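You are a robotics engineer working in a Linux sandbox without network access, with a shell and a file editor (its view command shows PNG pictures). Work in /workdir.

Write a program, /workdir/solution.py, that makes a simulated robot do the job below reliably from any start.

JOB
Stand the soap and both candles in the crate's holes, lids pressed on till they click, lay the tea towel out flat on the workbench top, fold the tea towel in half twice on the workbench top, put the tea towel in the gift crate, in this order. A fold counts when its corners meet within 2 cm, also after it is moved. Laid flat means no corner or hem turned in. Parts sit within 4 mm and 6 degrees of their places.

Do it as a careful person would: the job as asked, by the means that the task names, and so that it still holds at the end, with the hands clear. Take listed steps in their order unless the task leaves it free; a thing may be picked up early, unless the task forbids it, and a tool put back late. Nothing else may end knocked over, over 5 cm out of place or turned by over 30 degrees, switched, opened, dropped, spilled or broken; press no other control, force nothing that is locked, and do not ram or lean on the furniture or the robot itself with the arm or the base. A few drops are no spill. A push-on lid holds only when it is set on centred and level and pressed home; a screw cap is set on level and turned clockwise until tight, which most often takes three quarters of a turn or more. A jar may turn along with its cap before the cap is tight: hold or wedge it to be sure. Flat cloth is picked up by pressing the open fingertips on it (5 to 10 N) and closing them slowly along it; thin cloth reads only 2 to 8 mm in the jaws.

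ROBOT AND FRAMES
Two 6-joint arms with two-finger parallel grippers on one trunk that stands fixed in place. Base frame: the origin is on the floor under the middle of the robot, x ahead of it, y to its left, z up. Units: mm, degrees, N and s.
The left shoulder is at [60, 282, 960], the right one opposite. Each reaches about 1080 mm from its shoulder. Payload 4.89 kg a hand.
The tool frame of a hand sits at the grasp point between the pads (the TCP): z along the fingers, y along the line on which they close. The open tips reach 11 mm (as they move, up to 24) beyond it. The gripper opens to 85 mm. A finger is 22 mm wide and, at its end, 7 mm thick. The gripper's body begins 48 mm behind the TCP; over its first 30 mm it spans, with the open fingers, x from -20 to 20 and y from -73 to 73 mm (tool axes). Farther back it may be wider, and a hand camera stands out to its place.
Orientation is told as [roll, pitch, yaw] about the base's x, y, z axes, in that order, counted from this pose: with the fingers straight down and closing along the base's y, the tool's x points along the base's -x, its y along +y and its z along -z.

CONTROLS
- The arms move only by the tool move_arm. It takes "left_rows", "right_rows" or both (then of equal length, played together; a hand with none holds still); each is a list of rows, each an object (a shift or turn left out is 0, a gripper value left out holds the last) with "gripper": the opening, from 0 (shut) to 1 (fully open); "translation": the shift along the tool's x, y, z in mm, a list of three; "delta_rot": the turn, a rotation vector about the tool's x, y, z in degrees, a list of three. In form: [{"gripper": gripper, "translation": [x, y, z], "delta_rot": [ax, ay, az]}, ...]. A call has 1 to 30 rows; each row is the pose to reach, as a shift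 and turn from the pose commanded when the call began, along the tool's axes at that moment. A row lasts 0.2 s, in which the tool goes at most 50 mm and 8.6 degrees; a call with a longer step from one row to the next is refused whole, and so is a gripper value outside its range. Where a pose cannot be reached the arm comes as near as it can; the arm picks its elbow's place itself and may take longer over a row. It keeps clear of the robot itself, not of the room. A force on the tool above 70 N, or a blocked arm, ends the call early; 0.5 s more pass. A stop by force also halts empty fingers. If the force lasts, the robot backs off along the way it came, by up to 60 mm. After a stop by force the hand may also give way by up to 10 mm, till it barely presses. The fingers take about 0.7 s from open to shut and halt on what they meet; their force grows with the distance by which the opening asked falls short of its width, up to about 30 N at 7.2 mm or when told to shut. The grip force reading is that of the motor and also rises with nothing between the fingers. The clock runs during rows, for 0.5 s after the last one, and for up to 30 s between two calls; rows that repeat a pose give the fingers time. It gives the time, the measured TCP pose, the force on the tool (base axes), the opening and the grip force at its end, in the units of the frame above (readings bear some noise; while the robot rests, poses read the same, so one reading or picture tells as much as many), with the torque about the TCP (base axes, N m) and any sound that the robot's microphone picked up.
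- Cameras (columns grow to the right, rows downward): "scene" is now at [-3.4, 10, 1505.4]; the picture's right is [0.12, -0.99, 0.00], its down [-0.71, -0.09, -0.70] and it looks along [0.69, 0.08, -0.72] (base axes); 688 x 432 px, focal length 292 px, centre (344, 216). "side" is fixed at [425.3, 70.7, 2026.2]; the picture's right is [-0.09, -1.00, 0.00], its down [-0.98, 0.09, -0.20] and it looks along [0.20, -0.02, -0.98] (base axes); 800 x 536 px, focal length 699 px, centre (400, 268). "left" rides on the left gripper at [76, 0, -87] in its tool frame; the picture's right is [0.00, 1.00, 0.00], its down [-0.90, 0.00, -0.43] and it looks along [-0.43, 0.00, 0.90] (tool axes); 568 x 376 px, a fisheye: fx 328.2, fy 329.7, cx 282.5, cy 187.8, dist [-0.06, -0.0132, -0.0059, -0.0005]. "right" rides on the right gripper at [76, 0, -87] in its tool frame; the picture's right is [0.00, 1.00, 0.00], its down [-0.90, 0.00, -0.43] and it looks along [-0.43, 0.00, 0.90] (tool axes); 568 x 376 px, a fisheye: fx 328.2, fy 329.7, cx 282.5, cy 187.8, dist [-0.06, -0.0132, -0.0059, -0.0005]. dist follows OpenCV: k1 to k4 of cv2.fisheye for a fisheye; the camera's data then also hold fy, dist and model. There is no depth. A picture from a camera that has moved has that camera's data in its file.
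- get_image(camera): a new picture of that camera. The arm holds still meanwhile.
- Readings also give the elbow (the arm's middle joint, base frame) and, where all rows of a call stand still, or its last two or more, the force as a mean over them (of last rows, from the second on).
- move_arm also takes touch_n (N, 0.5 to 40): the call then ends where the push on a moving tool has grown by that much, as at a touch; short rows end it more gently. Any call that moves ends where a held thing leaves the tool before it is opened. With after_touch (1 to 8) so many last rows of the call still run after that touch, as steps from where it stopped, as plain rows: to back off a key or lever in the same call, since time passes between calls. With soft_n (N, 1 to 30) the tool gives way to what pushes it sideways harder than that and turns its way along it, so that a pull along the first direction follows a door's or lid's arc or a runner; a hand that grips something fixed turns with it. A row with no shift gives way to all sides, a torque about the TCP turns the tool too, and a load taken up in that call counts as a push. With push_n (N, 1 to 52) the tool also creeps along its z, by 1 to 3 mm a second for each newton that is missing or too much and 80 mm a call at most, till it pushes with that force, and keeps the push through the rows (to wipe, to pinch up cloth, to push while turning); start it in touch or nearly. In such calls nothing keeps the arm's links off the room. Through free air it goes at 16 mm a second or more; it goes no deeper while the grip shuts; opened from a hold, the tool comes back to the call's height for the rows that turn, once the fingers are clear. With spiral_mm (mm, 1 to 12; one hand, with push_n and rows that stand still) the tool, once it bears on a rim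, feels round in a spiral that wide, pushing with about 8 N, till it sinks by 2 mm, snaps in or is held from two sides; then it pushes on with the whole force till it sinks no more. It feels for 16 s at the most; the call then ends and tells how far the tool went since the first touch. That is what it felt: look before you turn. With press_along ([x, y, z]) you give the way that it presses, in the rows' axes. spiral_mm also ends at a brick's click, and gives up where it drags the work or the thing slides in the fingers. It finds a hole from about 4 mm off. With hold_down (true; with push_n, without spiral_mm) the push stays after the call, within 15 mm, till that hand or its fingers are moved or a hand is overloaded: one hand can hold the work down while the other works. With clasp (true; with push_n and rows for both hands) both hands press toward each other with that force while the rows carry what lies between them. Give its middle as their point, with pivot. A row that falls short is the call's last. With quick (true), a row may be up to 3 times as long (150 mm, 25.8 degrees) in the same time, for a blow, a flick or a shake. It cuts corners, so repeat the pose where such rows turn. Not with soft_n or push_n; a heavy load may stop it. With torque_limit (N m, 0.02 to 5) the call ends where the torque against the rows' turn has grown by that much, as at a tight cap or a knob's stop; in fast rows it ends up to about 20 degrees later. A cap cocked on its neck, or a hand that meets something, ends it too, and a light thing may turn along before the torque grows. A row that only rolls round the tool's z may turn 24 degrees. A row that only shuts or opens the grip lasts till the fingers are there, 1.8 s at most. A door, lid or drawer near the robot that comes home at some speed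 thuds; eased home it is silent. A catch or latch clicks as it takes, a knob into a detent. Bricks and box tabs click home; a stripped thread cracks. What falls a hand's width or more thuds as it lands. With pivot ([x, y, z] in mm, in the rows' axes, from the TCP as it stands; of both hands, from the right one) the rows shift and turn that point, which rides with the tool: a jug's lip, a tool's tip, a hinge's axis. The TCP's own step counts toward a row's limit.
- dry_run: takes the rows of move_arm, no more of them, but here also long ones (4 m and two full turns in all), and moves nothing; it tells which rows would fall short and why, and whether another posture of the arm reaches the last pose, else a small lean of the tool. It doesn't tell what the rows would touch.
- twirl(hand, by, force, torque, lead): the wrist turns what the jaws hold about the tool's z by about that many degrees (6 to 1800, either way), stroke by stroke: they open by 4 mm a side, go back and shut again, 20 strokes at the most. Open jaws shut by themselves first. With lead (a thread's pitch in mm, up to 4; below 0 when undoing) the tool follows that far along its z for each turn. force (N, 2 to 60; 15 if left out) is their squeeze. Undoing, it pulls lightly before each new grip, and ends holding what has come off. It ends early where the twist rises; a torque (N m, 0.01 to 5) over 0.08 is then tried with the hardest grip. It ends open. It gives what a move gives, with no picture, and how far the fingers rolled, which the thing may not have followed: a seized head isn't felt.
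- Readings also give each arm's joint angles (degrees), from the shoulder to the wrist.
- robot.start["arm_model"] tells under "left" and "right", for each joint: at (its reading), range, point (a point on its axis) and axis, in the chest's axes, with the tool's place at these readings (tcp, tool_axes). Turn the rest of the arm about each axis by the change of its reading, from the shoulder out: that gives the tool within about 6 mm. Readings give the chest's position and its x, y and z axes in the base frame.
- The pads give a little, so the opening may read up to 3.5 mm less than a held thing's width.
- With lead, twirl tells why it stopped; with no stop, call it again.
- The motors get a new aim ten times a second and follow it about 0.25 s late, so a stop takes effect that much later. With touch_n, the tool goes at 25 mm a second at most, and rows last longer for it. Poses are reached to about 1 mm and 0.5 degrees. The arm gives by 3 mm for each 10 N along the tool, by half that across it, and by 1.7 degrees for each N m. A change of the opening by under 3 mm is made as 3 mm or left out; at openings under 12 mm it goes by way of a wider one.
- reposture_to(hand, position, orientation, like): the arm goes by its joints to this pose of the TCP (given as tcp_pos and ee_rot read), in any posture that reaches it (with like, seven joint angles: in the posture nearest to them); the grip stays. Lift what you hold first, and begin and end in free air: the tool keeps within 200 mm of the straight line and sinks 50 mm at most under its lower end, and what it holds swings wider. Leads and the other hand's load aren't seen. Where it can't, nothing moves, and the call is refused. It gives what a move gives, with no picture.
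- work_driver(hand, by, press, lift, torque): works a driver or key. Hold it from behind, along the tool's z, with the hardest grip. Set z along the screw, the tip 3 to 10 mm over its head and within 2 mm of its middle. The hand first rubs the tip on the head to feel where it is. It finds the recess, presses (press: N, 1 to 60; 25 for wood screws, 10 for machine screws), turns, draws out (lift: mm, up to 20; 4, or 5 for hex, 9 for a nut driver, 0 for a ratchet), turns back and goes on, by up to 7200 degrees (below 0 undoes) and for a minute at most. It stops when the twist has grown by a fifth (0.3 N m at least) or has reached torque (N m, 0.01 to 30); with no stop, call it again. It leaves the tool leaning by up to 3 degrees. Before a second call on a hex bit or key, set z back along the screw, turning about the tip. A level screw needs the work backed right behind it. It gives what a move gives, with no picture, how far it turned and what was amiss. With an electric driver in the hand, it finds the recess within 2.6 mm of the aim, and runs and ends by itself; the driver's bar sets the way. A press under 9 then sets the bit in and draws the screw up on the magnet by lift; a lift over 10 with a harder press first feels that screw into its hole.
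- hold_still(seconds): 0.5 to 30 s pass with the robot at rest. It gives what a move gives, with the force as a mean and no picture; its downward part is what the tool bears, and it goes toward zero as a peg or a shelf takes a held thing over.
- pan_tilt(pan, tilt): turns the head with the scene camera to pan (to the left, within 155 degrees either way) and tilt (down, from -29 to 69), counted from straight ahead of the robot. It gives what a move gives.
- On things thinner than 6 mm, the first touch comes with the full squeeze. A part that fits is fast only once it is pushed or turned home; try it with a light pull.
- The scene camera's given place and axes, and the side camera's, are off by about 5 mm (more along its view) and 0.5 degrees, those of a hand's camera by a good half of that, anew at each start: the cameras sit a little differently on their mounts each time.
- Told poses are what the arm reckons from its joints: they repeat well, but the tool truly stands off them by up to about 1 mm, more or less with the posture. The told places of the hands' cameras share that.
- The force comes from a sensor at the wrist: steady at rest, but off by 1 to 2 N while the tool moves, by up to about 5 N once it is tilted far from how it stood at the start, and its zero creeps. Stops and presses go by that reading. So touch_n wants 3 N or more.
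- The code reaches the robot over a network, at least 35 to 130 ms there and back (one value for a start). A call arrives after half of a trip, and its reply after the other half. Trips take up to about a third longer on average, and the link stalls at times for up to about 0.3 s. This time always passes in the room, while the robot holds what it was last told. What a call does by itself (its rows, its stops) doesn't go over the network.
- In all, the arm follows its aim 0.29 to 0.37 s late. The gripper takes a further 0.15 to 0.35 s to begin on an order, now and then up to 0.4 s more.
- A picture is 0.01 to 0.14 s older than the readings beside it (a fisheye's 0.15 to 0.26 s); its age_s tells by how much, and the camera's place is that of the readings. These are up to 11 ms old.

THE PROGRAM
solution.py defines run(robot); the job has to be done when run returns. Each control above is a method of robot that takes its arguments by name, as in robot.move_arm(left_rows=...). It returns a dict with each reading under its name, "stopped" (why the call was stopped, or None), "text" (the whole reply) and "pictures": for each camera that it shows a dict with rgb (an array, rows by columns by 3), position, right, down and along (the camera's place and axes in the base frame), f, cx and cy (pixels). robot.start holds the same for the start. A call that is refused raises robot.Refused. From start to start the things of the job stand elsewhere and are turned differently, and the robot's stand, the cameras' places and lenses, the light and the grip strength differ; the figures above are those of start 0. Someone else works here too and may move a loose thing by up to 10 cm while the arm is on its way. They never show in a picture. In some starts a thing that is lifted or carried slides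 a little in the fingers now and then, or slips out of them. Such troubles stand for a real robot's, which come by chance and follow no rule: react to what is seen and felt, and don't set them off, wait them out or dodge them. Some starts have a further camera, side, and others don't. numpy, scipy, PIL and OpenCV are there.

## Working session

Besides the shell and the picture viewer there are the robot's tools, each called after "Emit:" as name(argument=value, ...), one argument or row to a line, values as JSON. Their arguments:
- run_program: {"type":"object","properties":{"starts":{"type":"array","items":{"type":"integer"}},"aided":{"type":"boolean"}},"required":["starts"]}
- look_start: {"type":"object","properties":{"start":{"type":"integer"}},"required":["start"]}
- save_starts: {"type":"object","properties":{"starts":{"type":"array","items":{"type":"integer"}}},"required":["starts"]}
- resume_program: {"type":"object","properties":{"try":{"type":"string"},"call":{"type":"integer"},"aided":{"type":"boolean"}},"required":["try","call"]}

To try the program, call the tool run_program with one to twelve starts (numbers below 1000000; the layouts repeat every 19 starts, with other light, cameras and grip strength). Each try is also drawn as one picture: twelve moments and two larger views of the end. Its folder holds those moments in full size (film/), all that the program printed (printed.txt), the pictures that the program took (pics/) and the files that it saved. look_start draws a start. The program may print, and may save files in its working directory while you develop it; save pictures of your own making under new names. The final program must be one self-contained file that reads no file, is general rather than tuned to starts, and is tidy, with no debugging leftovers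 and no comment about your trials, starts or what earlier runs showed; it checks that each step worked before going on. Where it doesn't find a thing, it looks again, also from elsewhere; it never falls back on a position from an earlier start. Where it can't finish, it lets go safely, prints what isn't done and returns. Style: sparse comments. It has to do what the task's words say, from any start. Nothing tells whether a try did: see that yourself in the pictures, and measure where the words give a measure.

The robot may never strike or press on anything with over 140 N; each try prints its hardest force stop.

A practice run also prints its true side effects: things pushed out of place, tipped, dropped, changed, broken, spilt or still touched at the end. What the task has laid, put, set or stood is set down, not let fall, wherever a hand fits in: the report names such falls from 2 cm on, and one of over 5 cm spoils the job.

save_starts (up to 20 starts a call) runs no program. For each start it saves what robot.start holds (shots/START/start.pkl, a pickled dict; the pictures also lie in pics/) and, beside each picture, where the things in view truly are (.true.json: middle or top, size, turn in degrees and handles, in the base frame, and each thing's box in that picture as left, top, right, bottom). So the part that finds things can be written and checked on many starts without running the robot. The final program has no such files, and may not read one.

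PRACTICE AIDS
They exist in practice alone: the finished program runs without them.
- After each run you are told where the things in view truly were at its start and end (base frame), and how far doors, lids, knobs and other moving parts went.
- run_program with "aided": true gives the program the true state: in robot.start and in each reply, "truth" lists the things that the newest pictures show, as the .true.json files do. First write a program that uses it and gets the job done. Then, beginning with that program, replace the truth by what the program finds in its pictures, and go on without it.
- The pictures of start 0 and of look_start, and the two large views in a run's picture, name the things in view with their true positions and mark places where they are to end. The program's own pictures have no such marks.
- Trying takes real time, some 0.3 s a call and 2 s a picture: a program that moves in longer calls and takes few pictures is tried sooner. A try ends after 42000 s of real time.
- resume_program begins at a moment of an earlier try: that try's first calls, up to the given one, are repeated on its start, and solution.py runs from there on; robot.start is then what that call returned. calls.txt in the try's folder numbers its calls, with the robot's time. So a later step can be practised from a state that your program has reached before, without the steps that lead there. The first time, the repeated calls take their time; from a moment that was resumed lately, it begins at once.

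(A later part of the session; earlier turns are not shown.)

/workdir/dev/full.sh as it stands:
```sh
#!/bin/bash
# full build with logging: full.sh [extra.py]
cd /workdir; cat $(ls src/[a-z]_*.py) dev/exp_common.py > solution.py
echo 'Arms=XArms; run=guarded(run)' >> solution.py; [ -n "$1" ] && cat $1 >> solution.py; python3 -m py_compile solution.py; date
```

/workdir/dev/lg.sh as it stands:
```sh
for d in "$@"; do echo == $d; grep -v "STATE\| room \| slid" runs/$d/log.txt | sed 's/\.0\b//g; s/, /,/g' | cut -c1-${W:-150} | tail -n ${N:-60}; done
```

```bash
cd /workdir && cat src/h_fold.py; bash dev/full.sh; ls runs | tail -5
```

```text
# ---------------------------------------------------------------- folding the towel

class Line:
    """A line across the cloth, its ends named by the hands that take them; the cloth trails toward body."""

    def __init__(self, right, left, side=1):
        self.ends = {"right": np.asarray(right, float), "left": np.asarray(left, float)}
        self.middle, self.length = (self.ends["right"] + self.ends["left"]) / 2, dist(right, left)
        self.way, self.side = unit(self.ends["left"] - self.ends["right"]), side
        self.body, self.yaw = -side * normal(self.way), bearing(self.way)

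    def moved(self, middle, yaw):
        half = self.length / 2 * heading(yaw)
        return Line(np.asarray(middle) - half, np.asarray(middle) + half, self.side)


@dataclasses.dataclass
class Drape:
    """How the cloth is pinched at a line, and how it hangs and is trailed down."""
    width: float
    free: float
    depth: float = 3.0
    shift: float = 0.0
    tilt: float = 0.0
    aside: float = 20.0
    stored: float = 24.0
    floor: float = 0.0
    drag: float = 45.0
    clear: float = 25.0


FIRST_FOLD = Drape(width=48, free=TOWEL_LONG / 2 - 24)
SECOND_FOLD = Drape(width=80, free=TOWEL_SHORT / 2 - 24)
INTO_CRATE = Drape(width=62, free=112, depth=21, shift=31, tilt=7, aside=26, floor=6, drag=10, clear=90)


class Move:
    """Both hands on the ends of a line, each pinch closing across it, from there to a goal."""

    def __init__(self, drape, line, goal, dips, turns):
        self.drape, self.line, self.goal, self.dips, self.turns = drape, line, goal, dips, turns
        self.descent = None

    def poses(self, line, depth, z, tilt=0.0, gap=0.0, dips=None):
        """The poses with the fingertips that far toward the cloth's side, and tilted to point at it."""
        poses = {}
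        for hand, dip, turn in zip(HANDS, dips or self.dips, self.turns):
            inward = -SIDE[hand] * line.way
            r = (turned(at(normal(line.body), 0), -tilt) @ turned(at(normal(inward), 0), dip)
                 @ tool(bearing(inward) + turn))
            xy = line.ends[hand] + self.drape.aside * inward + depth * line.body
            poses[hand] = tips_on(at(xy, BENCH_TOP + z), r, gap), r
        return poses

    def pinching(self, z, shift=0.0):
        return self.poses(self.line, self.drape.depth + shift, z, self.drape.tilt, self.drape.width)

    def trailing(self, first_tilt, last_tilt, dips):
        """From hanging free down to the crease on the goal."""
        d = self.drape
        run = d.free + d.drag
        return [self.poses(self.goal, d.stored + ahead, d.floor + z, first_tilt + k * (last_tilt - first_tilt), 0.0, dips)
                for ahead, z, k in ((run, d.free + d.clear - d.floor, 0), (run - 12, d.free - 5, 0), (0.7 * run, 0.78 * d.free, 0.3),
                                    (0.3 * run, 0.4 * d.free, 0.7), (0.08 * run, 0.14 * d.free + 8, 1), (0, 10, 1))]

    def plan(self, arms):
        """Finds the descent with the most tilt at its end; gives that tilt, or None if the arms have no room."""
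        def fit(steps):
            return all(arms.clearance(step) > 10 for step in steps)

        low, end = self.pinching(-2), self.poses(self.goal, 0, 0)
        if (not fit([low, self.pinching(60), self.pinching(-2, 30)])
                or any(abs(arms.swing_and_spin(hand, *low[hand], *end[hand])[1]) > 150 for hand in HANDS)):
            return None
        near = [(self.dips[0] + a, self.dips[1] + b) for a, b in ((0, 0), (10, 0), (0, 10), (-10, 0), (0, -10))]
        for last, dips in itertools.product((35, 25, 15, 0), near):
            if fit([self.poses(self.goal, depth, self.drape.floor + z, last, 0.0, dips) for depth, z in ((24, 8), (0, 40))]):
                for first in (0, 12, 24, 36):
                    self.descent = self.trailing(first, last, dips)
                    if fit(self.descent):
                        self.info = first, last, dips
                        return last
        return None


class Folder(ClothHands):
    """Folds the towel by hanging it from a line through its middle and laying it down doubled."""

    DIPS = sorted(itertools.product(range(-30, 31, 10), repeat=2), key=lambda dips: math.hypot(*dips))

    def choose(self, drape, ways):
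        """Of several lines with their goals, the move with the hands most nearly upright: its cost, and the move."""
        best = (np.inf, None)
        for dips, (k, (line, goal)) in itertools.product(self.DIPS, enumerate(ways)):
            for turns in itertools.product((0, 180), repeat=2):
                cost, move = 2 * k + math.hypot(*dips), Move(drape, line, goal, dips, turns)
                tilt = move.plan(self.arms) if cost < best[0] else None
                if tilt is not None:
                    best = min(best, (cost + (35 - tilt) * (0.3 if drape.floor else 1.2), move), key=lambda option: option[0])
        return best

    def take_line(self, cloth, move):
        """Pinches the line's ends, the left one first."""
        arms, drape = self.arms, move.drape
        LOG("line", round(move.line.yaw), move.turns, move.dips, move.info)
        arms.travel({hand: (p, r, drape.width) for hand, (p, r) in move.pinching(60).items()}, settle=3)
        if not any(seen and seen.matches(cloth) for seen in (self.cloth_in(arms.shot(hand)) for hand in HANDS)):
            raise Trouble("the towel is not where it was")
        arms.move(move.pinching(16), step=15)
        for hand in HANDS:
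            arms.press(hand, 10, 5)
            p, r = arms.pose(hand)
            rows = [{hand: (p + k * drape.shift * at(move.line.body, 0), r, (1 - k) * drape.width)} for k in np.arange(1, 13) / 12]
            arms.play(rows + rows[-1:] * 2, push_n=10, press_along=(r.T @ -UP).tolist())
            self.held[hand] = 0
            TW(arms, "pinch", "right")
        LOG("pinched", {hand: arms.gap(hand) for hand in HANDS}, [(arms.pos(h) - move.pinching(0)[h][0]).round().tolist() for h in HANDS])
        self.check_holds()

    def lay_down(self, move):
        """Lifts the held cloth till it hangs free, and trails it down till its crease lies on the goal."""
        arms, drape = self.arms, move.drape
        self.carry([move.poses(move.line, drape.depth + drape.shift, z) for z in (30, drape.free + drape.clear)]
                   + move.descent[:1], 18, settle=8)
        TW(arms, "hung")
        LOG([arms.gap(hand) for hand in HANDS])
        self.carry(move.descent[1:], 14, free_end=False, settle=2)
        TW(arms, "down")
        arms.fingers({hand: [14.0, 26.0, 26.0] for hand in HANDS})
        self.held.clear()
        self.carry([{hand: (arms.pos(hand) + at(-out * move.goal.body, up + 2 * drape.floor), arms.rot(hand)) for hand in HANDS}
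                    for out, up in ((30, 16), (40, 70))], 8)

    def shift(self, frame, drape, ways):
        move = self.choose(drape, ways)[1]
        if move is None:
            raise Trouble("there is no room to move the towel")
        for hand in HANDS:
            self.packer.park(hand)
        self.take_line(frame.cloth, move)
        self.lay_down(move)

    def fold_once(self, frame):
        lines = {0: Line(frame.middle(3), frame.middle(1)), 180: Line(frame.middle(1), frame.middle(3), -1)}
        self.shift(frame, FIRST_FOLD, [(line, line.moved([self.bench.front + 178, self.bench.right + y], yaw))
                                       for y in (500, 460, 420) for yaw, line in lines.items()])
        frame = Frame(self.survey(460))
        if not frame.measures(TOWEL_SHORT, TOWEL_LONG / 2, 16, 20):
            raise Trouble("the corners of the first fold do not meet")
        return frame

    def fold_again(self, frame):
        line = Line(frame.middle(0), frame.middle(2))
        self.shift(frame, SECOND_FOLD, [(line, line.moved([self.bench.front + 80, self.bench.right + 330], 90))])
        frame = Frame(self.survey(400))
        if not frame.measures(TOWEL_SHORT / 2, TOWEL_LONG / 2, 22, 28):
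            raise Trouble("the corners of the second fold do not meet")
        return frame

    def way_into(self, line, crate):
        """The towel's line with its goal in a crate, which is taken to stand there from now on."""
        self.packer.crate, room = crate, crate.compartment()
        self.bench.loose = crate.walls() + self.packer.packed()
        yaw = line.yaw + wrap(room.yaw - line.yaw, 180)
        return [(line, line.moved(room.xy + 70 * heading(yaw + 90), yaw))]

    def put_in_crate(self, frame):
        """Takes the folded towel by its second crease, which holds all layers, and lays it in the compartment."""
        packer, line = self.packer, Line(frame.corners[0], frame.corners[3])
        crate = packer.crate
        spare = crate.rim()[0][:, 1].min() - frame.corners[:, 1].max() - 50
        spots = (Crate(crate.xy - [0, by], crate.yaw) for by in (0, 50, 100, 150) if by < spare)
        spot = next((spot for spot in spots if self.choose(INTO_CRATE, self.way_into(line, spot))[0] < 16), crate)
        LOG("bring", spot.xy - crate.xy)
        packer.crate = crate
        packer.park("right")
        packer.slide_crate(spot, 20)
        self.shift(frame, INTO_CRATE, self.way_into(line, packer.crate))
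        packer.park("right")
        TW(self.arms, "packed", packer.look_at_crate().hand)


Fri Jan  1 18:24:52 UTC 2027
026_start14
027_start14
028_start14
029_start14
030_start14
```

Emit:
run_program(
  starts=[0,1,2,3,4,5,6,7,8,9,10,11],
  aided=true,
)

```text
start 0: the program ran to its end; ended at 623 s after 360 calls; force stops 0; side effects: gift towel on the floor; picture: runs/031_start0/film.png
truly, at the start (base frame, mm): green potted candle middle [751.0, 101.0, 770.0], turned 78.0 degrees; green potted candle middle [788.0, 281.0, 770.0], turned 78.0 degrees; purple soap bar middle [796.0, 186.0, 770.0], turned 86.0 degrees; wooden candle lid middle [850.0, 103.0, 756.0], turned 78.0 degrees; wooden candle lid middle [879.0, 240.0, 756.0], turned 78.0 degrees; tea towel middle [767.0, -413.0, 762.0], its own corners [[737.0, -435.0, 741.0], [875.0, -393.0, 741.0], [761.0, -353.0, 772.0], [607.0, -426.0, 741.0]], 18% lying open; workbench top top [798.0, 60.0, 740.0], turned -90.0 degrees; gift crate top [815.0, 182.0, 746.0], turned 78.0 degrees; gift crate middle [781.0, 189.0, 756.0], turned 78.0 degrees; candle pyramid leaflet middle [1001.0, 280.0, 991.0], turned -90.0 degrees; yellow baby t-shirt middle [828.0, 550.0, 763.0], its own corners (two of the hem, then the upper outer ends) [[884.0, 501.0, 775.0], [732.0, 500.0, 742.0], [814.0, 646.0, 741.0], [903.0, 518.0, 767.0]], the middle of its top edge [895.0, 505.0, 742.0], 25% lying open
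truly, at the end (base frame, mm): green potted candle middle [656.0, 112.0, 770.0], turned 76.0 degrees; green potted candle middle [691.0, 302.0, 770.0], turned 76.0 degrees; purple soap bar middle [674.0, 207.0, 770.0], turned 80.0 degrees; wooden candle lid middle [736.0, 90.0, 756.0], turned 26.0 degrees; wooden candle lid middle [691.0, 302.0, 797.0], turned 75.0 degrees; tea towel middle [534.0, -250.0, 18.0], its own corners [[412.0, -113.0, 7.0], [543.0, -171.0, 1.0], [539.0, -448.0, 1.0], [578.0, -151.0, 4.0]], 22% lying open; workbench top top [798.0, 60.0, 740.0], turned -90.0 degrees; gift crate top [818.0, 181.0, 746.0], turned 80.0 degrees; gift crate middle [783.0, 187.0, 756.0], turned 80.0 degrees
Stopped: the towel could not be laid flat
Not done: a lid is not in its place
Not done: lay the towel out flat
Not done: fold the towel twice
Not done: put the towel in the crate

start 1: the program ran to its end; ended at 593 s after 314 calls; force stops 0; side effects: none; picture: runs/031_start1/film.png
truly, at the start (base frame, mm): green potted candle middle [827.0, 402.0, 770.0], turned -171.0 degrees; green potted candle middle [645.0, 372.0, 770.0], turned -171.0 degrees; purple soap bar middle [732.0, 413.0, 770.0], turned -163.0 degrees; wooden candle lid middle [789.0, 494.0, 756.0], turned -171.0 degrees; wooden candle lid middle [651.0, 471.0, 756.0], turned -171.0 degrees; tea towel middle [760.0, -271.0, 762.0], its own corners [[745.0, -306.0, 741.0], [870.0, -232.0, 741.0], [740.0, -204.0, 763.0], [595.0, -306.0, 741.0]], 19% lying open; workbench top top [748.0, 210.0, 740.0], turned -90.0 degrees; gift crate top [728.0, 433.0, 746.0], turned -171.0 degrees; gift crate middle [734.0, 399.0, 756.0], turned -171.0 degrees; ribbon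 rack leaflet middle [951.0, -10.0, 991.0], turned -90.0 degrees; yellow baby t-shirt middle [778.0, 700.0, 763.0], its own corners (two of the hem, then the upper outer ends) [[834.0, 651.0, 775.0], [682.0, 650.0, 742.0], [764.0, 796.0, 741.0], [853.0, 668.0, 767.0]], the middle of its top edge [845.0, 655.0, 742.0], 25% lying open; candle pyramid leaflet middle [951.0, 430.0, 991.0], turned -90.0 degrees
truly, at the end (base frame, mm): green potted candle middle [618.0, 526.0, 770.0], turned 4.0 degrees; green potted candle middle [813.0, 530.0, 770.0], turned 1.0 degrees; purple soap bar middle [717.0, 528.0, 770.0], turned 1.0 degrees; wooden candle lid middle [618.0, 526.0, 798.0], turned -4.0 degrees; wooden candle lid middle [813.0, 530.0, 797.0], turned 0.0 degrees; tea towel middle [620.0, -98.0, 736.0], its own corners [[501.0, -329.0, 697.0], [519.0, 123.0, 683.0], [766.0, 139.0, 741.0], [781.0, -333.0, 741.0]], 84% lying open; workbench top top [748.0, 210.0, 740.0], turned -90.0 degrees; gift crate top [718.0, 382.0, 746.0], turned 1.0 degrees; gift crate middle [718.0, 417.0, 756.0], turned 1.0 degrees; paint bottle middle [572.0, -536.0, 739.0], turned -163.0 degrees
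Stopped: the towel could not be laid flat
Not done: a candle is not in its place
Not done: a lid is not in its place
Not done: lay the towel out flat
Not done: fold the towel twice
Not done: put the towel in the crate

start 2: the program ran to its end; ended at 212 s after 110 calls; force stops 0; side effects: none; picture: runs/031_start2/film.png
truly, at the start (base frame, mm): green potted candle middle [537.0, 231.0, 770.0], turned -14.0 degrees; green potted candle middle [715.0, 188.0, 770.0], turned -14.0 degrees; purple soap bar middle [620.0, 183.0, 770.0], turned -6.0 degrees; wooden candle lid middle [535.0, 132.0, 756.0], turned -14.0 degrees; wooden candle lid middle [671.0, 99.0, 756.0], turned -14.0 degrees; tea towel middle [647.0, -420.0, 765.0], its own corners [[623.0, -433.0, 741.0], [760.0, -403.0, 741.0], [636.0, -349.0, 777.0], [479.0, -421.0, 741.0]], 18% lying open; workbench top top [648.0, 10.0, 740.0], turned -90.0 degrees; gift crate top [615.0, 164.0, 746.0], turned -14.0 degrees; ribbon rack leaflet middle [851.0, -210.0, 991.0], turned -90.0 degrees; gift crate middle [623.0, 198.0, 756.0], turned -14.0 degrees; candle pyramid leaflet middle [851.0, 230.0, 991.0], turned -90.0 degrees
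truly, at the end (base frame, mm): green potted candle middle [736.0, 302.0, 770.0], turned -89.0 degrees; green potted candle middle [729.0, 108.0, 770.0], turned -92.0 degrees; purple soap bar middle [733.0, 206.0, 770.0], turned -92.0 degrees; wooden candle lid middle [736.0, 302.0, 797.0], turned -92.0 degrees; wooden candle lid middle [730.0, 109.0, 798.0], turned -92.0 degrees; tea towel middle [647.0, -420.0, 765.0], its own corners [[623.0, -433.0, 741.0], [760.0, -403.0, 741.0], [636.0, -349.0, 777.0], [479.0, -421.0, 741.0]], 18% lying open; workbench top top [648.0, 10.0, 740.0], turned -90.0 degrees; gift crate top [586.0, 211.0, 746.0], turned -92.0 degrees; candle pyramid leaflet middle [851.0, 230.0, 991.0], turned -90.0 degrees; gift crate middle [621.0, 210.0, 756.0], turned -92.0 degrees; yellow baby t-shirt middle [678.0, 500.0, 763.0], its own corners (two of the hem, then the upper outer ends) [[734.0, 451.0, 775.0], [582.0, 450.0, 742.0], [664.0, 596.0, 741.0], [753.0, 468.0, 767.0]], the middle of its top edge [745.0, 455.0, 742.0], 25% lying open
Stopped: the crate was not seen
Stopped: the crate was not seen
Not done: lay the towel out flat
Not done: fold the towel twice
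Not done: put the towel in the crate

start 3: the program ran to its end; ended at 1098 s after 485 calls; force stops 0; side effects: none; picture: runs/031_start3/film.png
truly, at the start (base frame, mm): green potted candle middle [681.0, 288.0, 770.0], turned -99.0 degrees; green potted candle middle [653.0, 106.0, 770.0], turned -99.0 degrees; purple soap bar middle [640.0, 201.0, 770.0], turned -91.0 degrees; wooden candle lid middle [582.0, 281.0, 756.0], turned -99.0 degrees; wooden candle lid middle [561.0, 142.0, 756.0], turned -99.0 degrees; tea towel middle [733.0, -318.0, 764.0], its own corners [[703.0, -338.0, 741.0], [844.0, -315.0, 741.0], [755.0, -257.0, 764.0], [578.0, -306.0, 741.0]], 18% lying open; workbench top top [698.0, 110.0, 740.0], turned -90.0 degrees; gift crate top [620.0, 204.0, 746.0], turned -99.0 degrees; candle pyramid leaflet middle [901.0, 330.0, 991.0], turned -90.0 degrees; gift crate middle [655.0, 199.0, 756.0], turned -99.0 degrees; ribbon rack leaflet middle [901.0, -110.0, 991.0], turned -90.0 degrees
truly, at the end (base frame, mm): green potted candle middle [781.0, 280.0, 770.0], turned -97.0 degrees; green potted candle middle [758.0, 88.0, 770.0], turned -97.0 degrees; purple soap bar middle [770.0, 184.0, 770.0], turned -97.0 degrees; wooden candle lid middle [781.0, 280.0, 797.0], turned -97.0 degrees; wooden candle lid middle [758.0, 88.0, 797.0], turned -97.0 degrees; tea towel middle [637.0, -159.0, 743.0], its own corners [[796.0, -393.0, 741.0], [783.0, 17.0, 746.0], [483.0, 47.0, 741.0], [472.0, -380.0, 741.0]], 90% lying open; workbench top top [698.0, 110.0, 740.0], turned -90.0 degrees; gift crate top [624.0, 202.0, 746.0], turned -97.0 degrees
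Stopped: the towel could not be laid flat
Not done: lay the towel out flat
Not done: fold the towel twice
Not done: put the towel in the crate

start 4: the program ran to its end; ended at 1376 s after 573 calls; force stops 0; side effects: gift towel on the floor; picture: runs/031_start4/film.png
truly, at the start (base frame, mm): green potted candle middle [699.0, 239.0, 770.0], turned 86.0 degrees; green potted candle middle [710.0, 422.0, 770.0], turned 86.0 degrees; purple soap bar middle [731.0, 329.0, 770.0], turned 94.0 degrees; wooden candle lid middle [797.0, 255.0, 756.0], turned 86.0 degrees; wooden candle lid middle [805.0, 394.0, 756.0], turned 86.0 degrees; tea towel middle [789.0, -335.0, 765.0], its own corners [[757.0, -355.0, 741.0], [900.0, -317.0, 741.0], [785.0, -273.0, 769.0], [633.0, -347.0, 741.0]], 18% lying open; workbench top top [748.0, 110.0, 740.0], turned -90.0 degrees; gift crate top [751.0, 328.0, 746.0], turned 86.0 degrees; gift crate middle [716.0, 330.0, 756.0], turned 86.0 degrees; candle pyramid leaflet middle [951.0, 330.0, 991.0], turned -90.0 degrees; ribbon rack leaflet middle [951.0, -110.0, 991.0], turned -90.0 degrees; yellow baby t-shirt middle [778.0, 600.0, 763.0], its own corners (two of the hem, then the upper outer ends) [[834.0, 551.0, 775.0], [682.0, 550.0, 742.0], [764.0, 696.0, 741.0], [853.0, 568.0, 767.0]], the middle of its top edge [845.0, 555.0, 742.0], 25% lying open
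truly, at the end (base frame, mm): green potted candle middle [600.0, 239.0, 770.0], turned 84.0 degrees; green potted candle middle [612.0, 433.0, 770.0], turned 97.0 degrees; purple soap bar middle [605.0, 335.0, 770.0], turned 87.0 degrees; wooden candle lid middle [600.0, 239.0, 797.0], turned 82.0 degrees; wooden candle lid middle [612.0, 433.0, 797.0], turned 85.0 degrees; tea towel middle [475.0, -39.0, 20.0], its own corners [[419.0, -208.0, 8.0], [510.0, -34.0, 10.0], [470.0, 10.0, 1.0], [484.0, -149.0, 3.0]], 21% lying open; workbench top top [748.0, 110.0, 740.0], turned -90.0 degrees; gift crate top [751.0, 327.0, 746.0], turned 87.0 degrees; gift crate middle [716.0, 329.0, 756.0], turned 87.0 degrees
Stopped: the towel could not be laid flat
Not done: lay the towel out flat
Not done: fold the towel twice
Not done: put the towel in the crate

start 5: the program ran to its end; ended at 975 s after 428 calls; force stops 0; side effects: none; picture: runs/031_start5/film.png
truly, at the start (base frame, mm): green potted candle middle [796.0, 195.0, 770.0], turned -173.0 degrees; green potted candle middle [613.0, 172.0, 770.0], turned -173.0 degrees; purple soap bar middle [701.0, 211.0, 770.0], turned -165.0 degrees; wooden candle lid middle [762.0, 289.0, 756.0], turned -173.0 degrees; wooden candle lid middle [623.0, 271.0, 756.0], turned -173.0 degrees; tea towel middle [722.0, -316.0, 763.0], its own corners [[709.0, -343.0, 741.0], [834.0, -271.0, 741.0], [691.0, -258.0, 777.0], [585.0, -374.0, 741.0]], 18% lying open; workbench top top [748.0, 110.0, 740.0], turned -90.0 degrees; gift crate top [699.0, 230.0, 746.0], turned -173.0 degrees; candle pyramid leaflet middle [951.0, 330.0, 991.0], turned -90.0 degrees; ribbon rack leaflet middle [951.0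, -110.0, 991.0], turned -90.0 degrees; gift crate middle [703.0, 196.0, 756.0], turned -173.0 degrees
truly, at the end (base frame, mm): green potted candle middle [606.0, 424.0, 770.0], turned 1.0 degrees; green potted candle middle [801.0, 425.0, 770.0], turned 17.0 degrees; purple soap bar middle [705.0, 425.0, 770.0], turned 0.0 degrees; wooden candle lid middle [606.0, 424.0, 797.0], turned 1.0 degrees; wooden candle lid middle [801.0, 425.0, 797.0], turned 2.0 degrees; tea towel middle [672.0, -153.0, 744.0], its own corners [[750.0, -263.0, 743.0], [750.0, -264.0, 749.0], [735.0, -273.0, 745.0], [749.0, -266.0, 741.0]], 25% lying open; workbench top top [748.0, 110.0, 740.0], turned -90.0 degrees; gift crate top [704.0, 279.0, 746.0], turned 0.0 degrees; gift crate middle [704.0, 314.0, 756.0], turned 0.0 degrees
Stopped: there is no room to move the towel
Not done: put the towel in the crate

start 6: the program ran to its end; ended at 872 s after 365 calls; force stops 0; side effects: none; picture: runs/031_start6/film.png
truly, at the start (base frame, mm): green potted candle middle [622.0, 235.0, 770.0], turned 91.0 degrees; green potted candle middle [619.0, 419.0, 770.0], turned 91.0 degrees; purple soap bar middle [647.0, 327.0, 770.0], turned 99.0 degrees; wooden candle lid middle [718.0, 258.0, 756.0], turned 91.0 degrees; wooden candle lid middle [716.0, 398.0, 756.0], turned 91.0 degrees; tea towel middle [619.0, -313.0, 764.0], its own corners [[618.0, -351.0, 741.0], [710.0, -240.0, 741.0], [589.0, -252.0, 757.0], [481.0, -411.0, 741.0]], 19% lying open; workbench top top [648.0, 160.0, 740.0], turned -90.0 degrees; gift crate top [667.0, 327.0, 746.0], turned 91.0 degrees; candle pyramid leaflet middle [851.0, 380.0, 991.0], turned -90.0 degrees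; ribbon rack leaflet middle [851.0, -60.0, 991.0], turned -90.0 degrees; gift crate middle [632.0, 327.0, 756.0], turned 91.0 degrees; yellow baby t-shirt middle [678.0, 650.0, 763.0], its own corners (two of the hem, then the upper outer ends) [[734.0, 601.0, 775.0], [582.0, 600.0, 742.0], [664.0, 746.0, 741.0], [753.0, 618.0, 767.0]], the middle of its top edge [745.0, 605.0, 742.0], 25% lying open
truly, at the end (base frame, mm): green potted candle middle [523.0, 230.0, 770.0], turned 90.0 degrees; green potted candle middle [524.0, 425.0, 770.0], turned 93.0 degrees; purple soap bar middle [523.0, 327.0, 770.0], turned 90.0 degrees; wooden candle lid middle [524.0, 230.0, 798.0], turned 95.0 degrees; wooden candle lid middle [524.0, 425.0, 797.0], turned 95.0 degrees; tea towel middle [670.0, 331.0, 752.0], its own corners [[739.0, 216.0, 747.0], [746.0, 217.0, 747.0], [753.0, 219.0, 753.0], [734.0, 218.0, 761.0]], 25% lying open; workbench top top [648.0, 160.0, 740.0], turned -90.0 degrees; gift crate top [669.0, 327.0, 746.0], turned 90.0 degrees; gift crate middle [634.0, 327.0, 756.0], turned 90.0 degrees

start 7: the program ran to its end; ended at 1693 s after 717 calls; force stops 0; side effects: none; picture: runs/031_start7/film.png
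truly, at the start (base frame, mm): green potted candle middle [622.0, 48.0, 770.0], turned 88.0 degrees; green potted candle middle [628.0, 232.0, 770.0], turned 88.0 degrees; purple soap bar middle [652.0, 139.0, 770.0], turned 96.0 degrees; wooden candle lid middle [719.0, 67.0, 756.0], turned 88.0 degrees; wooden candle lid middle [725.0, 207.0, 756.0], turned 88.0 degrees; tea towel middle [622.0, -367.0, 764.0], its own corners [[595.0, -389.0, 741.0], [739.0, -345.0, 741.0], [620.0, -302.0, 776.0], [466.0, -385.0, 741.0]], 18% lying open; workbench top top [648.0, 60.0, 740.0], turned -90.0 degrees; gift crate top [672.0, 138.0, 746.0], turned 88.0 degrees; ribbon rack leaflet middle [851.0, -160.0, 991.0], turned -90.0 degrees; candle pyramid leaflet middle [851.0, 280.0, 991.0], turned -90.0 degrees; gift crate middle [637.0, 140.0, 756.0], turned 88.0 degrees
truly, at the end (base frame, mm): green potted candle middle [523.0, 46.0, 770.0], turned 87.0 degrees; green potted candle middle [527.0, 240.0, 770.0], turned 87.0 degrees; purple soap bar middle [525.0, 142.0, 770.0], turned 89.0 degrees; wooden candle lid middle [523.0, 46.0, 797.0], turned 88.0 degrees; wooden candle lid middle [527.0, 240.0, 797.0], turned 88.0 degrees; tea towel middle [604.0, -196.0, 744.0], its own corners [[500.0, -13.0, 742.0], [446.0, -420.0, 745.0], [752.0, -419.0, 741.0], [767.0, -17.0, 747.0]], 81% lying open; workbench top top [648.0, 60.0, 740.0], turned -90.0 degrees; gift crate top [670.0, 139.0, 746.0], turned 89.0 degrees
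Stopped: the towel could not be laid flat
Not done: lay the towel out flat
Not done: fold the towel twice
Not done: put the towel in the crate

start 8: the program ran to its end; ended at 610 s after 323 calls; force stops 0; side effects: none; picture: runs/031_start8/film.png
truly, at the start (base frame, mm): green potted candle middle [639.0, 136.0, 770.0], turned 31.0 degrees; green potted candle middle [797.0, 230.0, 770.0], turned 31.0 degrees; purple soap bar middle [732.0, 160.0, 770.0], turned 39.0 degrees; wooden candle lid middle [708.0, 64.0, 756.0], turned 31.0 degrees; wooden candle lid middle [828.0, 136.0, 756.0], turned 31.0 degrees; tea towel middle [735.0, -319.0, 765.0], its own corners [[729.0, -353.0, 741.0], [817.0, -234.0, 741.0], [690.0, -274.0, 768.0], [614.0, -427.0, 741.0]], 19% lying open; workbench top top [748.0, 110.0, 740.0], turned -90.0 degrees; gift crate top [742.0, 143.0, 746.0], turned 31.0 degrees; candle pyramid leaflet middle [951.0, 330.0, 991.0], turned -90.0 degrees; gift crate middle [724.0, 173.0, 756.0], turned 31.0 degrees; ribbon rack leaflet middle [951.0, -110.0, 991.0], turned -90.0 degrees
truly, at the end (base frame, mm): green potted candle middle [580.0, 215.0, 770.0], turned 32.0 degrees; green potted candle middle [745.0, 317.0, 770.0], turned 32.0 degrees; purple soap bar middle [663.0, 266.0, 770.0], turned 32.0 degrees; wooden candle lid middle [580.0, 215.0, 797.0], turned 31.0 degrees; wooden candle lid middle [745.0, 317.0, 797.0], turned 31.0 degrees; tea towel middle [674.0, -186.0, 744.0], its own corners [[590.0, 63.0, 741.0], [684.0, -322.0, 742.0], [793.0, -444.0, 742.0], [838.0, 25.0, 748.0]], 79% lying open; workbench top top [748.0, 110.0, 740.0], turned -90.0 degrees; gift crate top [740.0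, 142.0, 746.0], turned 32.0 degrees
Stopped: the towel could not be laid flat
Not done: lay the towel out flat
Not done: fold the towel twice
Not done: put the towel in the crate

start 9: the program ran to its end; ended at 560 s after 296 calls; force stops 0; side effects: gift towel on the floor; picture: runs/031_start9/film.png
truly, at the start (base frame, mm): green potted candle middle [597.0, 252.0, 770.0], turned -5.0 degrees; green potted candle middle [780.0, 235.0, 770.0], turned -5.0 degrees; purple soap bar middle [686.0, 217.0, 770.0], turned 3.0 degrees; wooden candle lid middle [610.0, 153.0, 756.0], turned -5.0 degrees; wooden candle lid middle [749.0, 141.0, 756.0], turned -5.0 degrees; tea towel middle [668.0, -346.0, 764.0], its own corners [[649.0, -375.0, 741.0], [758.0, -276.0, 741.0], [639.0, -283.0, 761.0], [532.0, -430.0, 741.0]], 18% lying open; workbench top top [698.0, 110.0, 740.0], turned -90.0 degrees; gift crate top [684.0, 197.0, 746.0], turned -5.0 degrees; ribbon rack leaflet middle [901.0, -110.0, 991.0], turned -90.0 degrees; gift crate middle [687.0, 232.0, 756.0], turned -5.0 degrees; candle pyramid leaflet middle [901.0, 330.0, 991.0], turned -90.0 degrees
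truly, at the end (base frame, mm): green potted candle middle [798.0, 323.0, 770.0], turned -94.0 degrees; green potted candle middle [786.0, 130.0, 770.0], turned -94.0 degrees; purple soap bar middle [793.0, 226.0, 770.0], turned -94.0 degrees; wooden candle lid middle [798.0, 323.0, 797.0], turned -94.0 degrees; wooden candle lid middle [786.0, 130.0, 797.0], turned -94.0 degrees; tea towel middle [425.0, 125.0, 15.0], its own corners [[452.0, 98.0, 2.0], [495.0, 41.0, 3.0], [396.0, 302.0, 1.0], [395.0, 145.0, 1.0]], 23% lying open; workbench top top [698.0, 110.0, 740.0], turned -90.0 degrees; gift crate top [646.0, 236.0, 746.0], turned -94.0 degrees
Stopped: the towel could not be laid flat
Not done: lay the towel out flat
Not done: fold the towel twice
Not done: put the towel in the crate

start 10: the program ran to its end; ended at 1429 s after 605 calls; force stops 0; side effects: gift towel is still touched; picture: runs/031_start10/film.png
truly, at the start (base frame, mm): green potted candle middle [617.0, 412.0, 770.0], turned -90.0 degrees; green potted candle middle [617.0, 228.0, 770.0], turned -90.0 degrees; purple soap bar middle [590.0, 320.0, 770.0], turned -82.0 degrees; wooden candle lid middle [520.0, 390.0, 756.0], turned -90.0 degrees; wooden candle lid middle [520.0, 250.0, 756.0], turned -90.0 degrees; tea towel middle [657.0, -373.0, 764.0], its own corners [[639.0, -407.0, 741.0], [755.0, -323.0, 741.0], [637.0, -308.0, 762.0], [513.0, -433.0, 741.0]], 18% lying open; workbench top top [648.0, 110.0, 740.0], turned -90.0 degrees; gift crate top [570.0, 320.0, 746.0], turned -90.0 degrees; ribbon rack leaflet middle [851.0, -110.0, 991.0], turned -90.0 degrees; candle pyramid leaflet middle [851.0, 330.0, 991.0], turned -90.0 degrees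; gift crate middle [605.0, 320.0, 756.0], turned -90.0 degrees
truly, at the end (base frame, mm): green potted candle middle [716.0, 419.0, 770.0], turned -91.0 degrees; green potted candle middle [715.0, 225.0, 770.0], turned -89.0 degrees; purple soap bar middle [715.0, 320.0, 770.0], turned -91.0 degrees; wooden candle lid middle [716.0, 419.0, 797.0], turned -90.0 degrees; wooden candle lid middle [715.0, 225.0, 797.0], turned -90.0 degrees; tea towel middle [607.0, -128.0, 745.0], its own corners [[767.0, -362.0, 741.0], [762.0, 87.0, 799.0], [461.0, 111.0, 745.0], [450.0, -358.0, 751.0]], 94% lying open; workbench top top [648.0, 110.0, 740.0], turned -90.0 degrees; gift crate top [569.0, 322.0, 746.0], turned -90.0 degrees; ribbon rack leaflet middle [851.0, -110.0, 991.0], turned -90.0 degrees; gift crate middle [604.0, 322.0, 756.0], turned -90.0 degrees; candle pyramid leaflet middle [851.0, 330.0, 991.0], turned -90.0 degrees; ribbon rack board middle [710.0, 110.0, 395.0], turned -90.0 degrees
Stopped: the arm fell short
Stopped: the arm fell short
Not done: lay the towel out flat
Not done: fold the towel twice
Not done: put the towel in the crate

start 11: the program ran to its end; ended at 830 s after 378 calls; force stops 0; side effects: gift towel on the floor; picture: runs/031_start11/film.png
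truly, at the start (base frame, mm): green potted candle middle [662.0, 322.0, 770.0], turned 78.0 degrees; green potted candle middle [701.0, 501.0, 770.0], turned 78.0 degrees; purple soap bar middle [708.0, 406.0, 770.0], turned 86.0 degrees; wooden candle lid middle [761.0, 322.0, 756.0], turned 78.0 degrees; wooden candle lid middle [791.0, 459.0, 756.0], turned 78.0 degrees; tea towel middle [721.0, -302.0, 763.0], its own corners [[705.0, -324.0, 741.0], [830.0, -252.0, 741.0], [686.0, -243.0, 775.0], [571.0, -351.0, 741.0]], 19% lying open; workbench top top [697.0, 210.0, 740.0], turned -90.0 degrees; gift crate top [727.0, 402.0, 746.0], turned 78.0 degrees; gift crate middle [693.0, 409.0, 756.0], turned 78.0 degrees; candle pyramid leaflet middle [901.0, 430.0, 991.0], turned -90.0 degrees; yellow baby t-shirt middle [728.0, 700.0, 763.0], its own corners (two of the hem, then the upper outer ends) [[784.0, 652.0, 775.0], [632.0, 650.0, 742.0], [714.0, 796.0, 741.0], [803.0, 669.0, 767.0]], the middle of its top edge [794.0, 655.0, 742.0], 25% lying open; ribbon rack leaflet middle [901.0, -10.0, 991.0], turned -90.0 degrees
truly, at the end (base frame, mm): green potted candle middle [562.0, 333.0, 770.0], turned 78.0 degrees; green potted candle middle [598.0, 523.0, 770.0], turned 79.0 degrees; purple soap bar middle [580.0, 427.0, 770.0], turned 79.0 degrees; wooden candle lid middle [562.0, 333.0, 797.0], turned 79.0 degrees; wooden candle lid middle [598.0, 523.0, 797.0], turned 79.0 degrees; tea towel middle [496.0, -109.0, 10.0], its own corners [[485.0, 145.0, 1.0], [397.0, -134.0, 17.0], [496.0, -258.0, 44.0], [559.0, 36.0, 1.0]], 38% lying open; workbench top top [697.0, 210.0, 740.0], turned -90.0 degrees; gift crate top [723.0, 400.0, 746.0],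 turned 79.0 degrees; gift crate middle [688.0, 407.0, 756.0], turned 79.0 degrees; paint bottle middle [522.0, -536.0, 739.0], turned -163.0 degrees
Stopped: the towel could not be laid flat
Not done: lay the towel out flat
Not done: fold the towel twice
Not done: put the towel in the crate
```

```bash
cd /workdir && N=200 W=170 bash dev/lg.sh 031_start6 | grep -v "aim\|touch\|survey \[" 
```

```text
== 031_start6
88 c43 TROUBLE the candle slipped out
138 c69 lid 26 -0.4 snap
159 c80 press 1.3
170 c85 lid 26 0.8 None
204 c106 frame [58.7,4.1] [252.7,154.3,216.3,150] skew 69.6 stray 46.9 blunt 42.6
204 c106 no pose [60.8,15.4] [0.8,0.6]
210 c109 take right [243.9,193.2] False 55 0 []
218 c111 pinched right 10.9
231 c118 frame [56.9,264.6] [145.1,244.6,136.2,280.3] skew 4.5 stray 37.9 blunt 42.2
235 c120 take right [151.9,479.3] True 42 0 [[-2,-0]]
247 c122 pinched right 5.4
263 c128 TW hang [[178,376,49],[202,238,307],[190,310,567],[204,382,140]] 0.1 586
263 c128 end [189,330,30]
279 c132 TW trail [[188,364,19],[188,46,162],[182,118,421],[228,130,1]] 0.2 441
286 c136 take left [187.1,366.3] True 42 0 [[2,1]]
298 c138 pinched left 3.7
314 c142 span 547 True [[0,-5,1],[1,5,-0]] [2.4,2.4]
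326 c147 halves [135,123] [552.2999877929688,759.0999755859375]
326 c148 TW laid [[324,618,71],[122,216,1],[312,52,58],[134,456,1]] 0.4 74
338 c153 apex right [([19,-13],True)]
341 c155 take right [128.8,218.3] True 42 0 [[1,1]]
348 c157 pinched right 2.4
357 c160 span 446.8 True [[1,-4,1],[1,4,0]] [2.4,2.4]
363 c163 span 447.1 True [[1,-4,1],[1,4,0]] [2.4,2.4]
372 c167 TW before [[346,572,338],[328,100,313],[352,98,55],[332,572,57]] 0.1 338
398 c178 draw back [[208.2,562.6],[316.2,566.6]] [[219.1,126.1],[318.1,122.1]]
411 c182 wiped [[0.4,0.3,2],[-0,-0.5,3.6]] [[-2,-1,7],[2,3,3]]
429 c193 frame [29.3,104.3] [309.2,480.4,307.1,476.2] skew 5.1 stray 7 blunt 4.7
436 c195 take right [337.5,92.1] True 55 0 [[3,12]]
438 c197 take right [340.1,104.1] True 55 0 [[-1,1]]
444 c199 pinched right 11.9
449 c201 take left [337,581.1] True 55 0 [[-1,-18]]
451 c203 take left [336.4,563.2] True 55 0 [[0,1]]
462 c205 pinched left 6.5
469 c208 TROUBLE the towel slipped out
469 c209 TW trouble [[94,510,1],[152,116,75],[172,166,344],[310,370,1]] 0.4 356
489 c218 frame [51,166.9] [198.4,285.3,288.1,346.6] skew 86.8 stray 91.9 blunt 115.2
492 c220 take right [88,478.1] False 55 0 [[2,15]]
496 c222 take right [90.2,492.7] True 42 0 [[-4,2]]
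498 c224 take right [86.2,494.9] True 42 0 [[-0,-0]]
509 c226 pinched right 5.1
526 c232 TW hang [[192,308,574],[220,366,126],[128,314,37],[92,256,326]] 0.1 588
526 c232 end [131,330,52]
542 c236 TW trail [[188,118,406],[230,316,1],[192,340,9],[196,46,152]] 0.2 421
551 c240 take left [190.6,343] False 55 0 []
559 c242 pinched left 9.5
568 c245 span 426.3 True [[0,-3,-0],[1,3,-0]] [2.7,2.4]
574 c248 span 427 True [[0,-3,0],[1,4,-0]] [2.7,2.4]
584 c252 TW before [[352,110,319],[356,550,302],[306,584,74],[352,128,51]] 0.1 340
611 c263 draw back [[206.4,580.2],[307.4,584.2]] [[235.1,151.8],[317.1,147.8]]
622 c267 wiped [[-0.3,-0.5,1.5],[0.1,-0.7,1.4]] [[-1,-1,4],[0,2,3]]
635 c275 draw back [[308,586.5],[317,590.5]] [[318.2,149.2],[318.8,145.2]]
644 c279 wiped [[0.1,-1.1,1.6],[0.4,-0,2.7]] [[-1,-2,4],[2,3,4]]
653 c284 frame [15.2,119.2] [325.2,480,329,477.8] skew 6.4 stray 2 blunt 3.1
664 c286 line 1 (180,0) (10,-10) (36,35,(20,-10))
683 c292 TW pinch [[26,122,1],[20,596,1],[346,582,1],[348,150,11]] 1 18
694 c295 TW pinch [[16,140,1],[8,568,1],[334,582,1],[340,148,11]] 0.9 18
694 c295 pinched {'left': 2.7,'right': 2.7} [[1,-0,4],[-0,0,4]]
703 c298 TW hung [[14,204,25],[20,216,18],[342,238,23],[326,190,25]] 0.1 255
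703 c298 [2.7,2.4]
710 c300 TW down [[12,256,4],[18,256,2],[344,264,5],[336,256,11]] 0.5 25
724 c306 frame [17.7,251.9] [329,241.9,325.5,242] skew 3.6 stray 4.8 blunt 7.5
728 c308 line 90 (0,0) (0,0) (0,35,(0,0))
748 c315 TW pinch [[16,284,4],[22,282,2],[342,282,5],[332,276,12]] 0.4 34
762 c318 TW pinch [[54,260,4],[58,260,2],[310,264,5],[294,258,11]] 0.4 36
762 c318 pinched {'left': 5.1,'right': 5.1} [[-1,-0,14],[0,0,14]]
768 c320 TW hung [[274,218,29],[282,220,27],[310,218,29],[316,210,53]] 0.1 189
768 c320 [4.8,5.1]
774 c322 TW down [[226,216,1],[234,220,1],[236,216,6],[214,208,15]] 0.2 34
788 c328 frame [64.5,214.3] [175.5,249.8,163.6,235.7] skew 0.8 stray 8.6 blunt 10.6
788 c328 bring [0,0]
799 c333 line 87 (0,0) (0,0) (36,0,(0,0))
810 c339 TW pinch [[224,218,1],[232,220,1],[234,216,6],[214,210,16]] 0.2 32
816 c342 TW pinch [[228,216,1],[236,220,1],[240,216,7],[220,212,17]] 0.2 36
816 c342 pinched {'left': 4.8,'right': 6.5} [[31,-2,9],[31,-1,9]]
828 c345 TW hung [[330,688,71],[330,688,75],[350,688,81],[350,688,107]] 0.1 228
828 c345 [4.8,4.4]
833 c347 TW down [[304,682,7],[310,684,7],[318,686,12],[298,684,21]] 0.2 50
848 c353 TW packed [[304,682,7],[312,684,7],[318,686,13],[300,684,21]] 0.2 37
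```

```bash
cd /workdir && N=300 W=150 bash dev/lg.sh 031_start0 031_start2 | grep -v "aim\|touch" 
```

```text
== 031_start0
34 c16 survey [0,0,0] 5
50 c24 press 0.3
56 c28 survey [0,0,0] 5
71 c36 press 1
76 c40 survey [0,0,0] 5
96 c51 survey [0,0,0] 5
119 c63 lid 26 -0.1 snap
122 c66 survey [0,0,0] 5
133 c71 TROUBLE the lid slipped out
137 c74 survey [0,0,0] 5
140 c76 TROUBLE the lid is not where it was
144 c79 survey [0,0,0] 5
147 c81 TROUBLE the lid is not where it was
151 c84 survey [0,0,0] 5
154 c86 TROUBLE the lid is not where it was
158 c89 survey [0,0,0] 5
161 c91 TROUBLE the lid is not where it was
165 c94 survey [0,0,0] 5
168 c96 TROUBLE the lid is not where it was
172 c99 survey [0,0,0] 5
175 c101 TROUBLE the lid is not where it was
179 c104 survey [0,0,0] 5
182 c106 TROUBLE the lid is not where it was
186 c109 survey [0,0,0] 5
189 c111 TROUBLE the lid is not where it was
193 c114 survey [0,0,0] 5
196 c116 TROUBLE the lid is not where it was
200 c119 survey [0,0,0] 5
203 c121 TROUBLE the lid is not where it was
208 c124 survey [0,0,0] 5
210 c126 TROUBLE the lid is not where it was
215 c129 survey [0,0,0] 5
218 c131 TROUBLE the lid is not where it was
222 c134 survey [0,0,0] 5
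225 c136 TROUBLE the lid is not where it was
229 c139 survey [0,0,0] 5
232 c141 TROUBLE the lid is not where it was
236 c144 survey [0,0,0] 5
239 c146 TROUBLE the lid is not where it was
243 c149 survey [0,0,0] 5
246 c151 TROUBLE the lid is not where it was
250 c154 survey [0,0,0] 5
253 c156 TROUBLE the lid is not where it was
287 c175 TW survey [[170,95,1],[308,137,1],[194,177,32],[40,104,1]] 0.2 66
287 c175 frame [44.8,43.9] [248.5,129.2,268.5,165.4] skew 0.8 stray 53.6 blunt 70.2
290 c177 take right [37.5,102.7] True 42 0 [[1,-2]]
302 c179 pinched right 4
321 c186 TW hang [[153,357,317],[237,360,60],[108,331,155],[194,313,588]] 0.1 593
321 c186 end [231,330,44]
335 c190 TW trail [[142,152,158],[261,302,4],[139,155,1],[191,116,424]] 0.2 433
343 c194 take left [183.9,326] False 55 0 []
355 c196 pinched left 7.3
366 c199 span 443.7 True [[-1,-4,-0],[-0,4,0]] [2.3,2.3]
371 c202 span 445.9 True [[-1,-4,-2],[-1,4,-0]] [2.3,2.3]
380 c206 TW before [[345,242,107],[388,591,249],[321,494,135],[353,93,336]] 0.2 340
412 c219 TROUBLE the towel was not found
412 c220 TW trouble [[-155,417,-733],[-24,359,-739],[-28,82,-739],[11,379,-736]] 0.2 -681
427 c229 TROUBLE the towel was not found
427 c230 TW trouble [[-155,417,-733],[-24,359,-739],[-28,82,-739],[11,379,-736]] 0.2 -681
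442 c239 TROUBLE the towel was not found
442 c240 TW trouble [[-155,417,-733],[-24,359,-739],[-28,82,-739],[11,379,-736]] 0.2 -681
457 c249 TROUBLE the towel was not found
457 c250 TW trouble [[-155,417,-733],[-24,359,-739],[-28,82,-739],[11,379,-736]] 0.2 -681
471 c259 TROUBLE the towel was not found
471 c260 TW trouble [[-155,417,-733],[-24,359,-739],[-28,82,-739],[11,379,-736]] 0.2 -681
485 c269 TROUBLE the towel was not found
485 c270 TW trouble [[-155,417,-733],[-24,359,-739],[-28,82,-739],[11,379,-736]] 0.2 -681
499 c279 TROUBLE the towel was not found
499 c280 TW trouble [[-155,417,-733],[-24,359,-739],[-28,82,-739],[11,379,-736]] 0.2 -681
513 c289 TROUBLE the towel was not found
513 c290 TW trouble [[-155,417,-733],[-24,359,-739],[-28,82,-739],[11,379,-736]] 0.2 -681
527 c299 TROUBLE the towel was not found
527 c300 TW trouble [[-155,417,-733],[-24,359,-739],[-28,82,-739],[11,379,-736]] 0.2 -681
541 c309 TROUBLE the towel was not found
541 c310 TW trouble [[-155,417,-733],[-24,359,-739],[-28,82,-739],[11,379,-736]] 0.2 -681
556 c319 TROUBLE the towel was not found
556 c320 TW trouble [[-155,417,-733],[-24,359,-739],[-28,82,-739],[11,379,-736]] 0.2 -681
570 c329 TROUBLE the towel was not found
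570 c330 TW trouble [[-155,417,-733],[-24,359,-739],[-28,82,-739],[11,379,-736]] 0.2 -681
584 c339 TROUBLE the towel was not found
584 c340 TW trouble [[-155,417,-733],[-24,359,-739],[-28,82,-739],[11,379,-736]] 0.2 -681
584 c340 TROUBLE the towel could not be laid flat
== 031_start2
33 c16 survey [0,0,0] 5
53 c27 survey [0,0,0] 5
69 c35 press 2.7
75 c39 survey [0,0,0] 5
90 c47 press 7.1
92 c48 soft -0.4
98 c52 survey [0,0,0] 5
114 c60 press 1.3
124 c65 lid 26 -0.2 snap
127 c68 survey [0,0,0] 5
144 c76 press 1.4
153 c81 lid 26 1 None
158 c84 survey [0,0,0] 5
199 c103 TROUBLE the crate was not seen
212 c110 TROUBLE the crate was not seen
```

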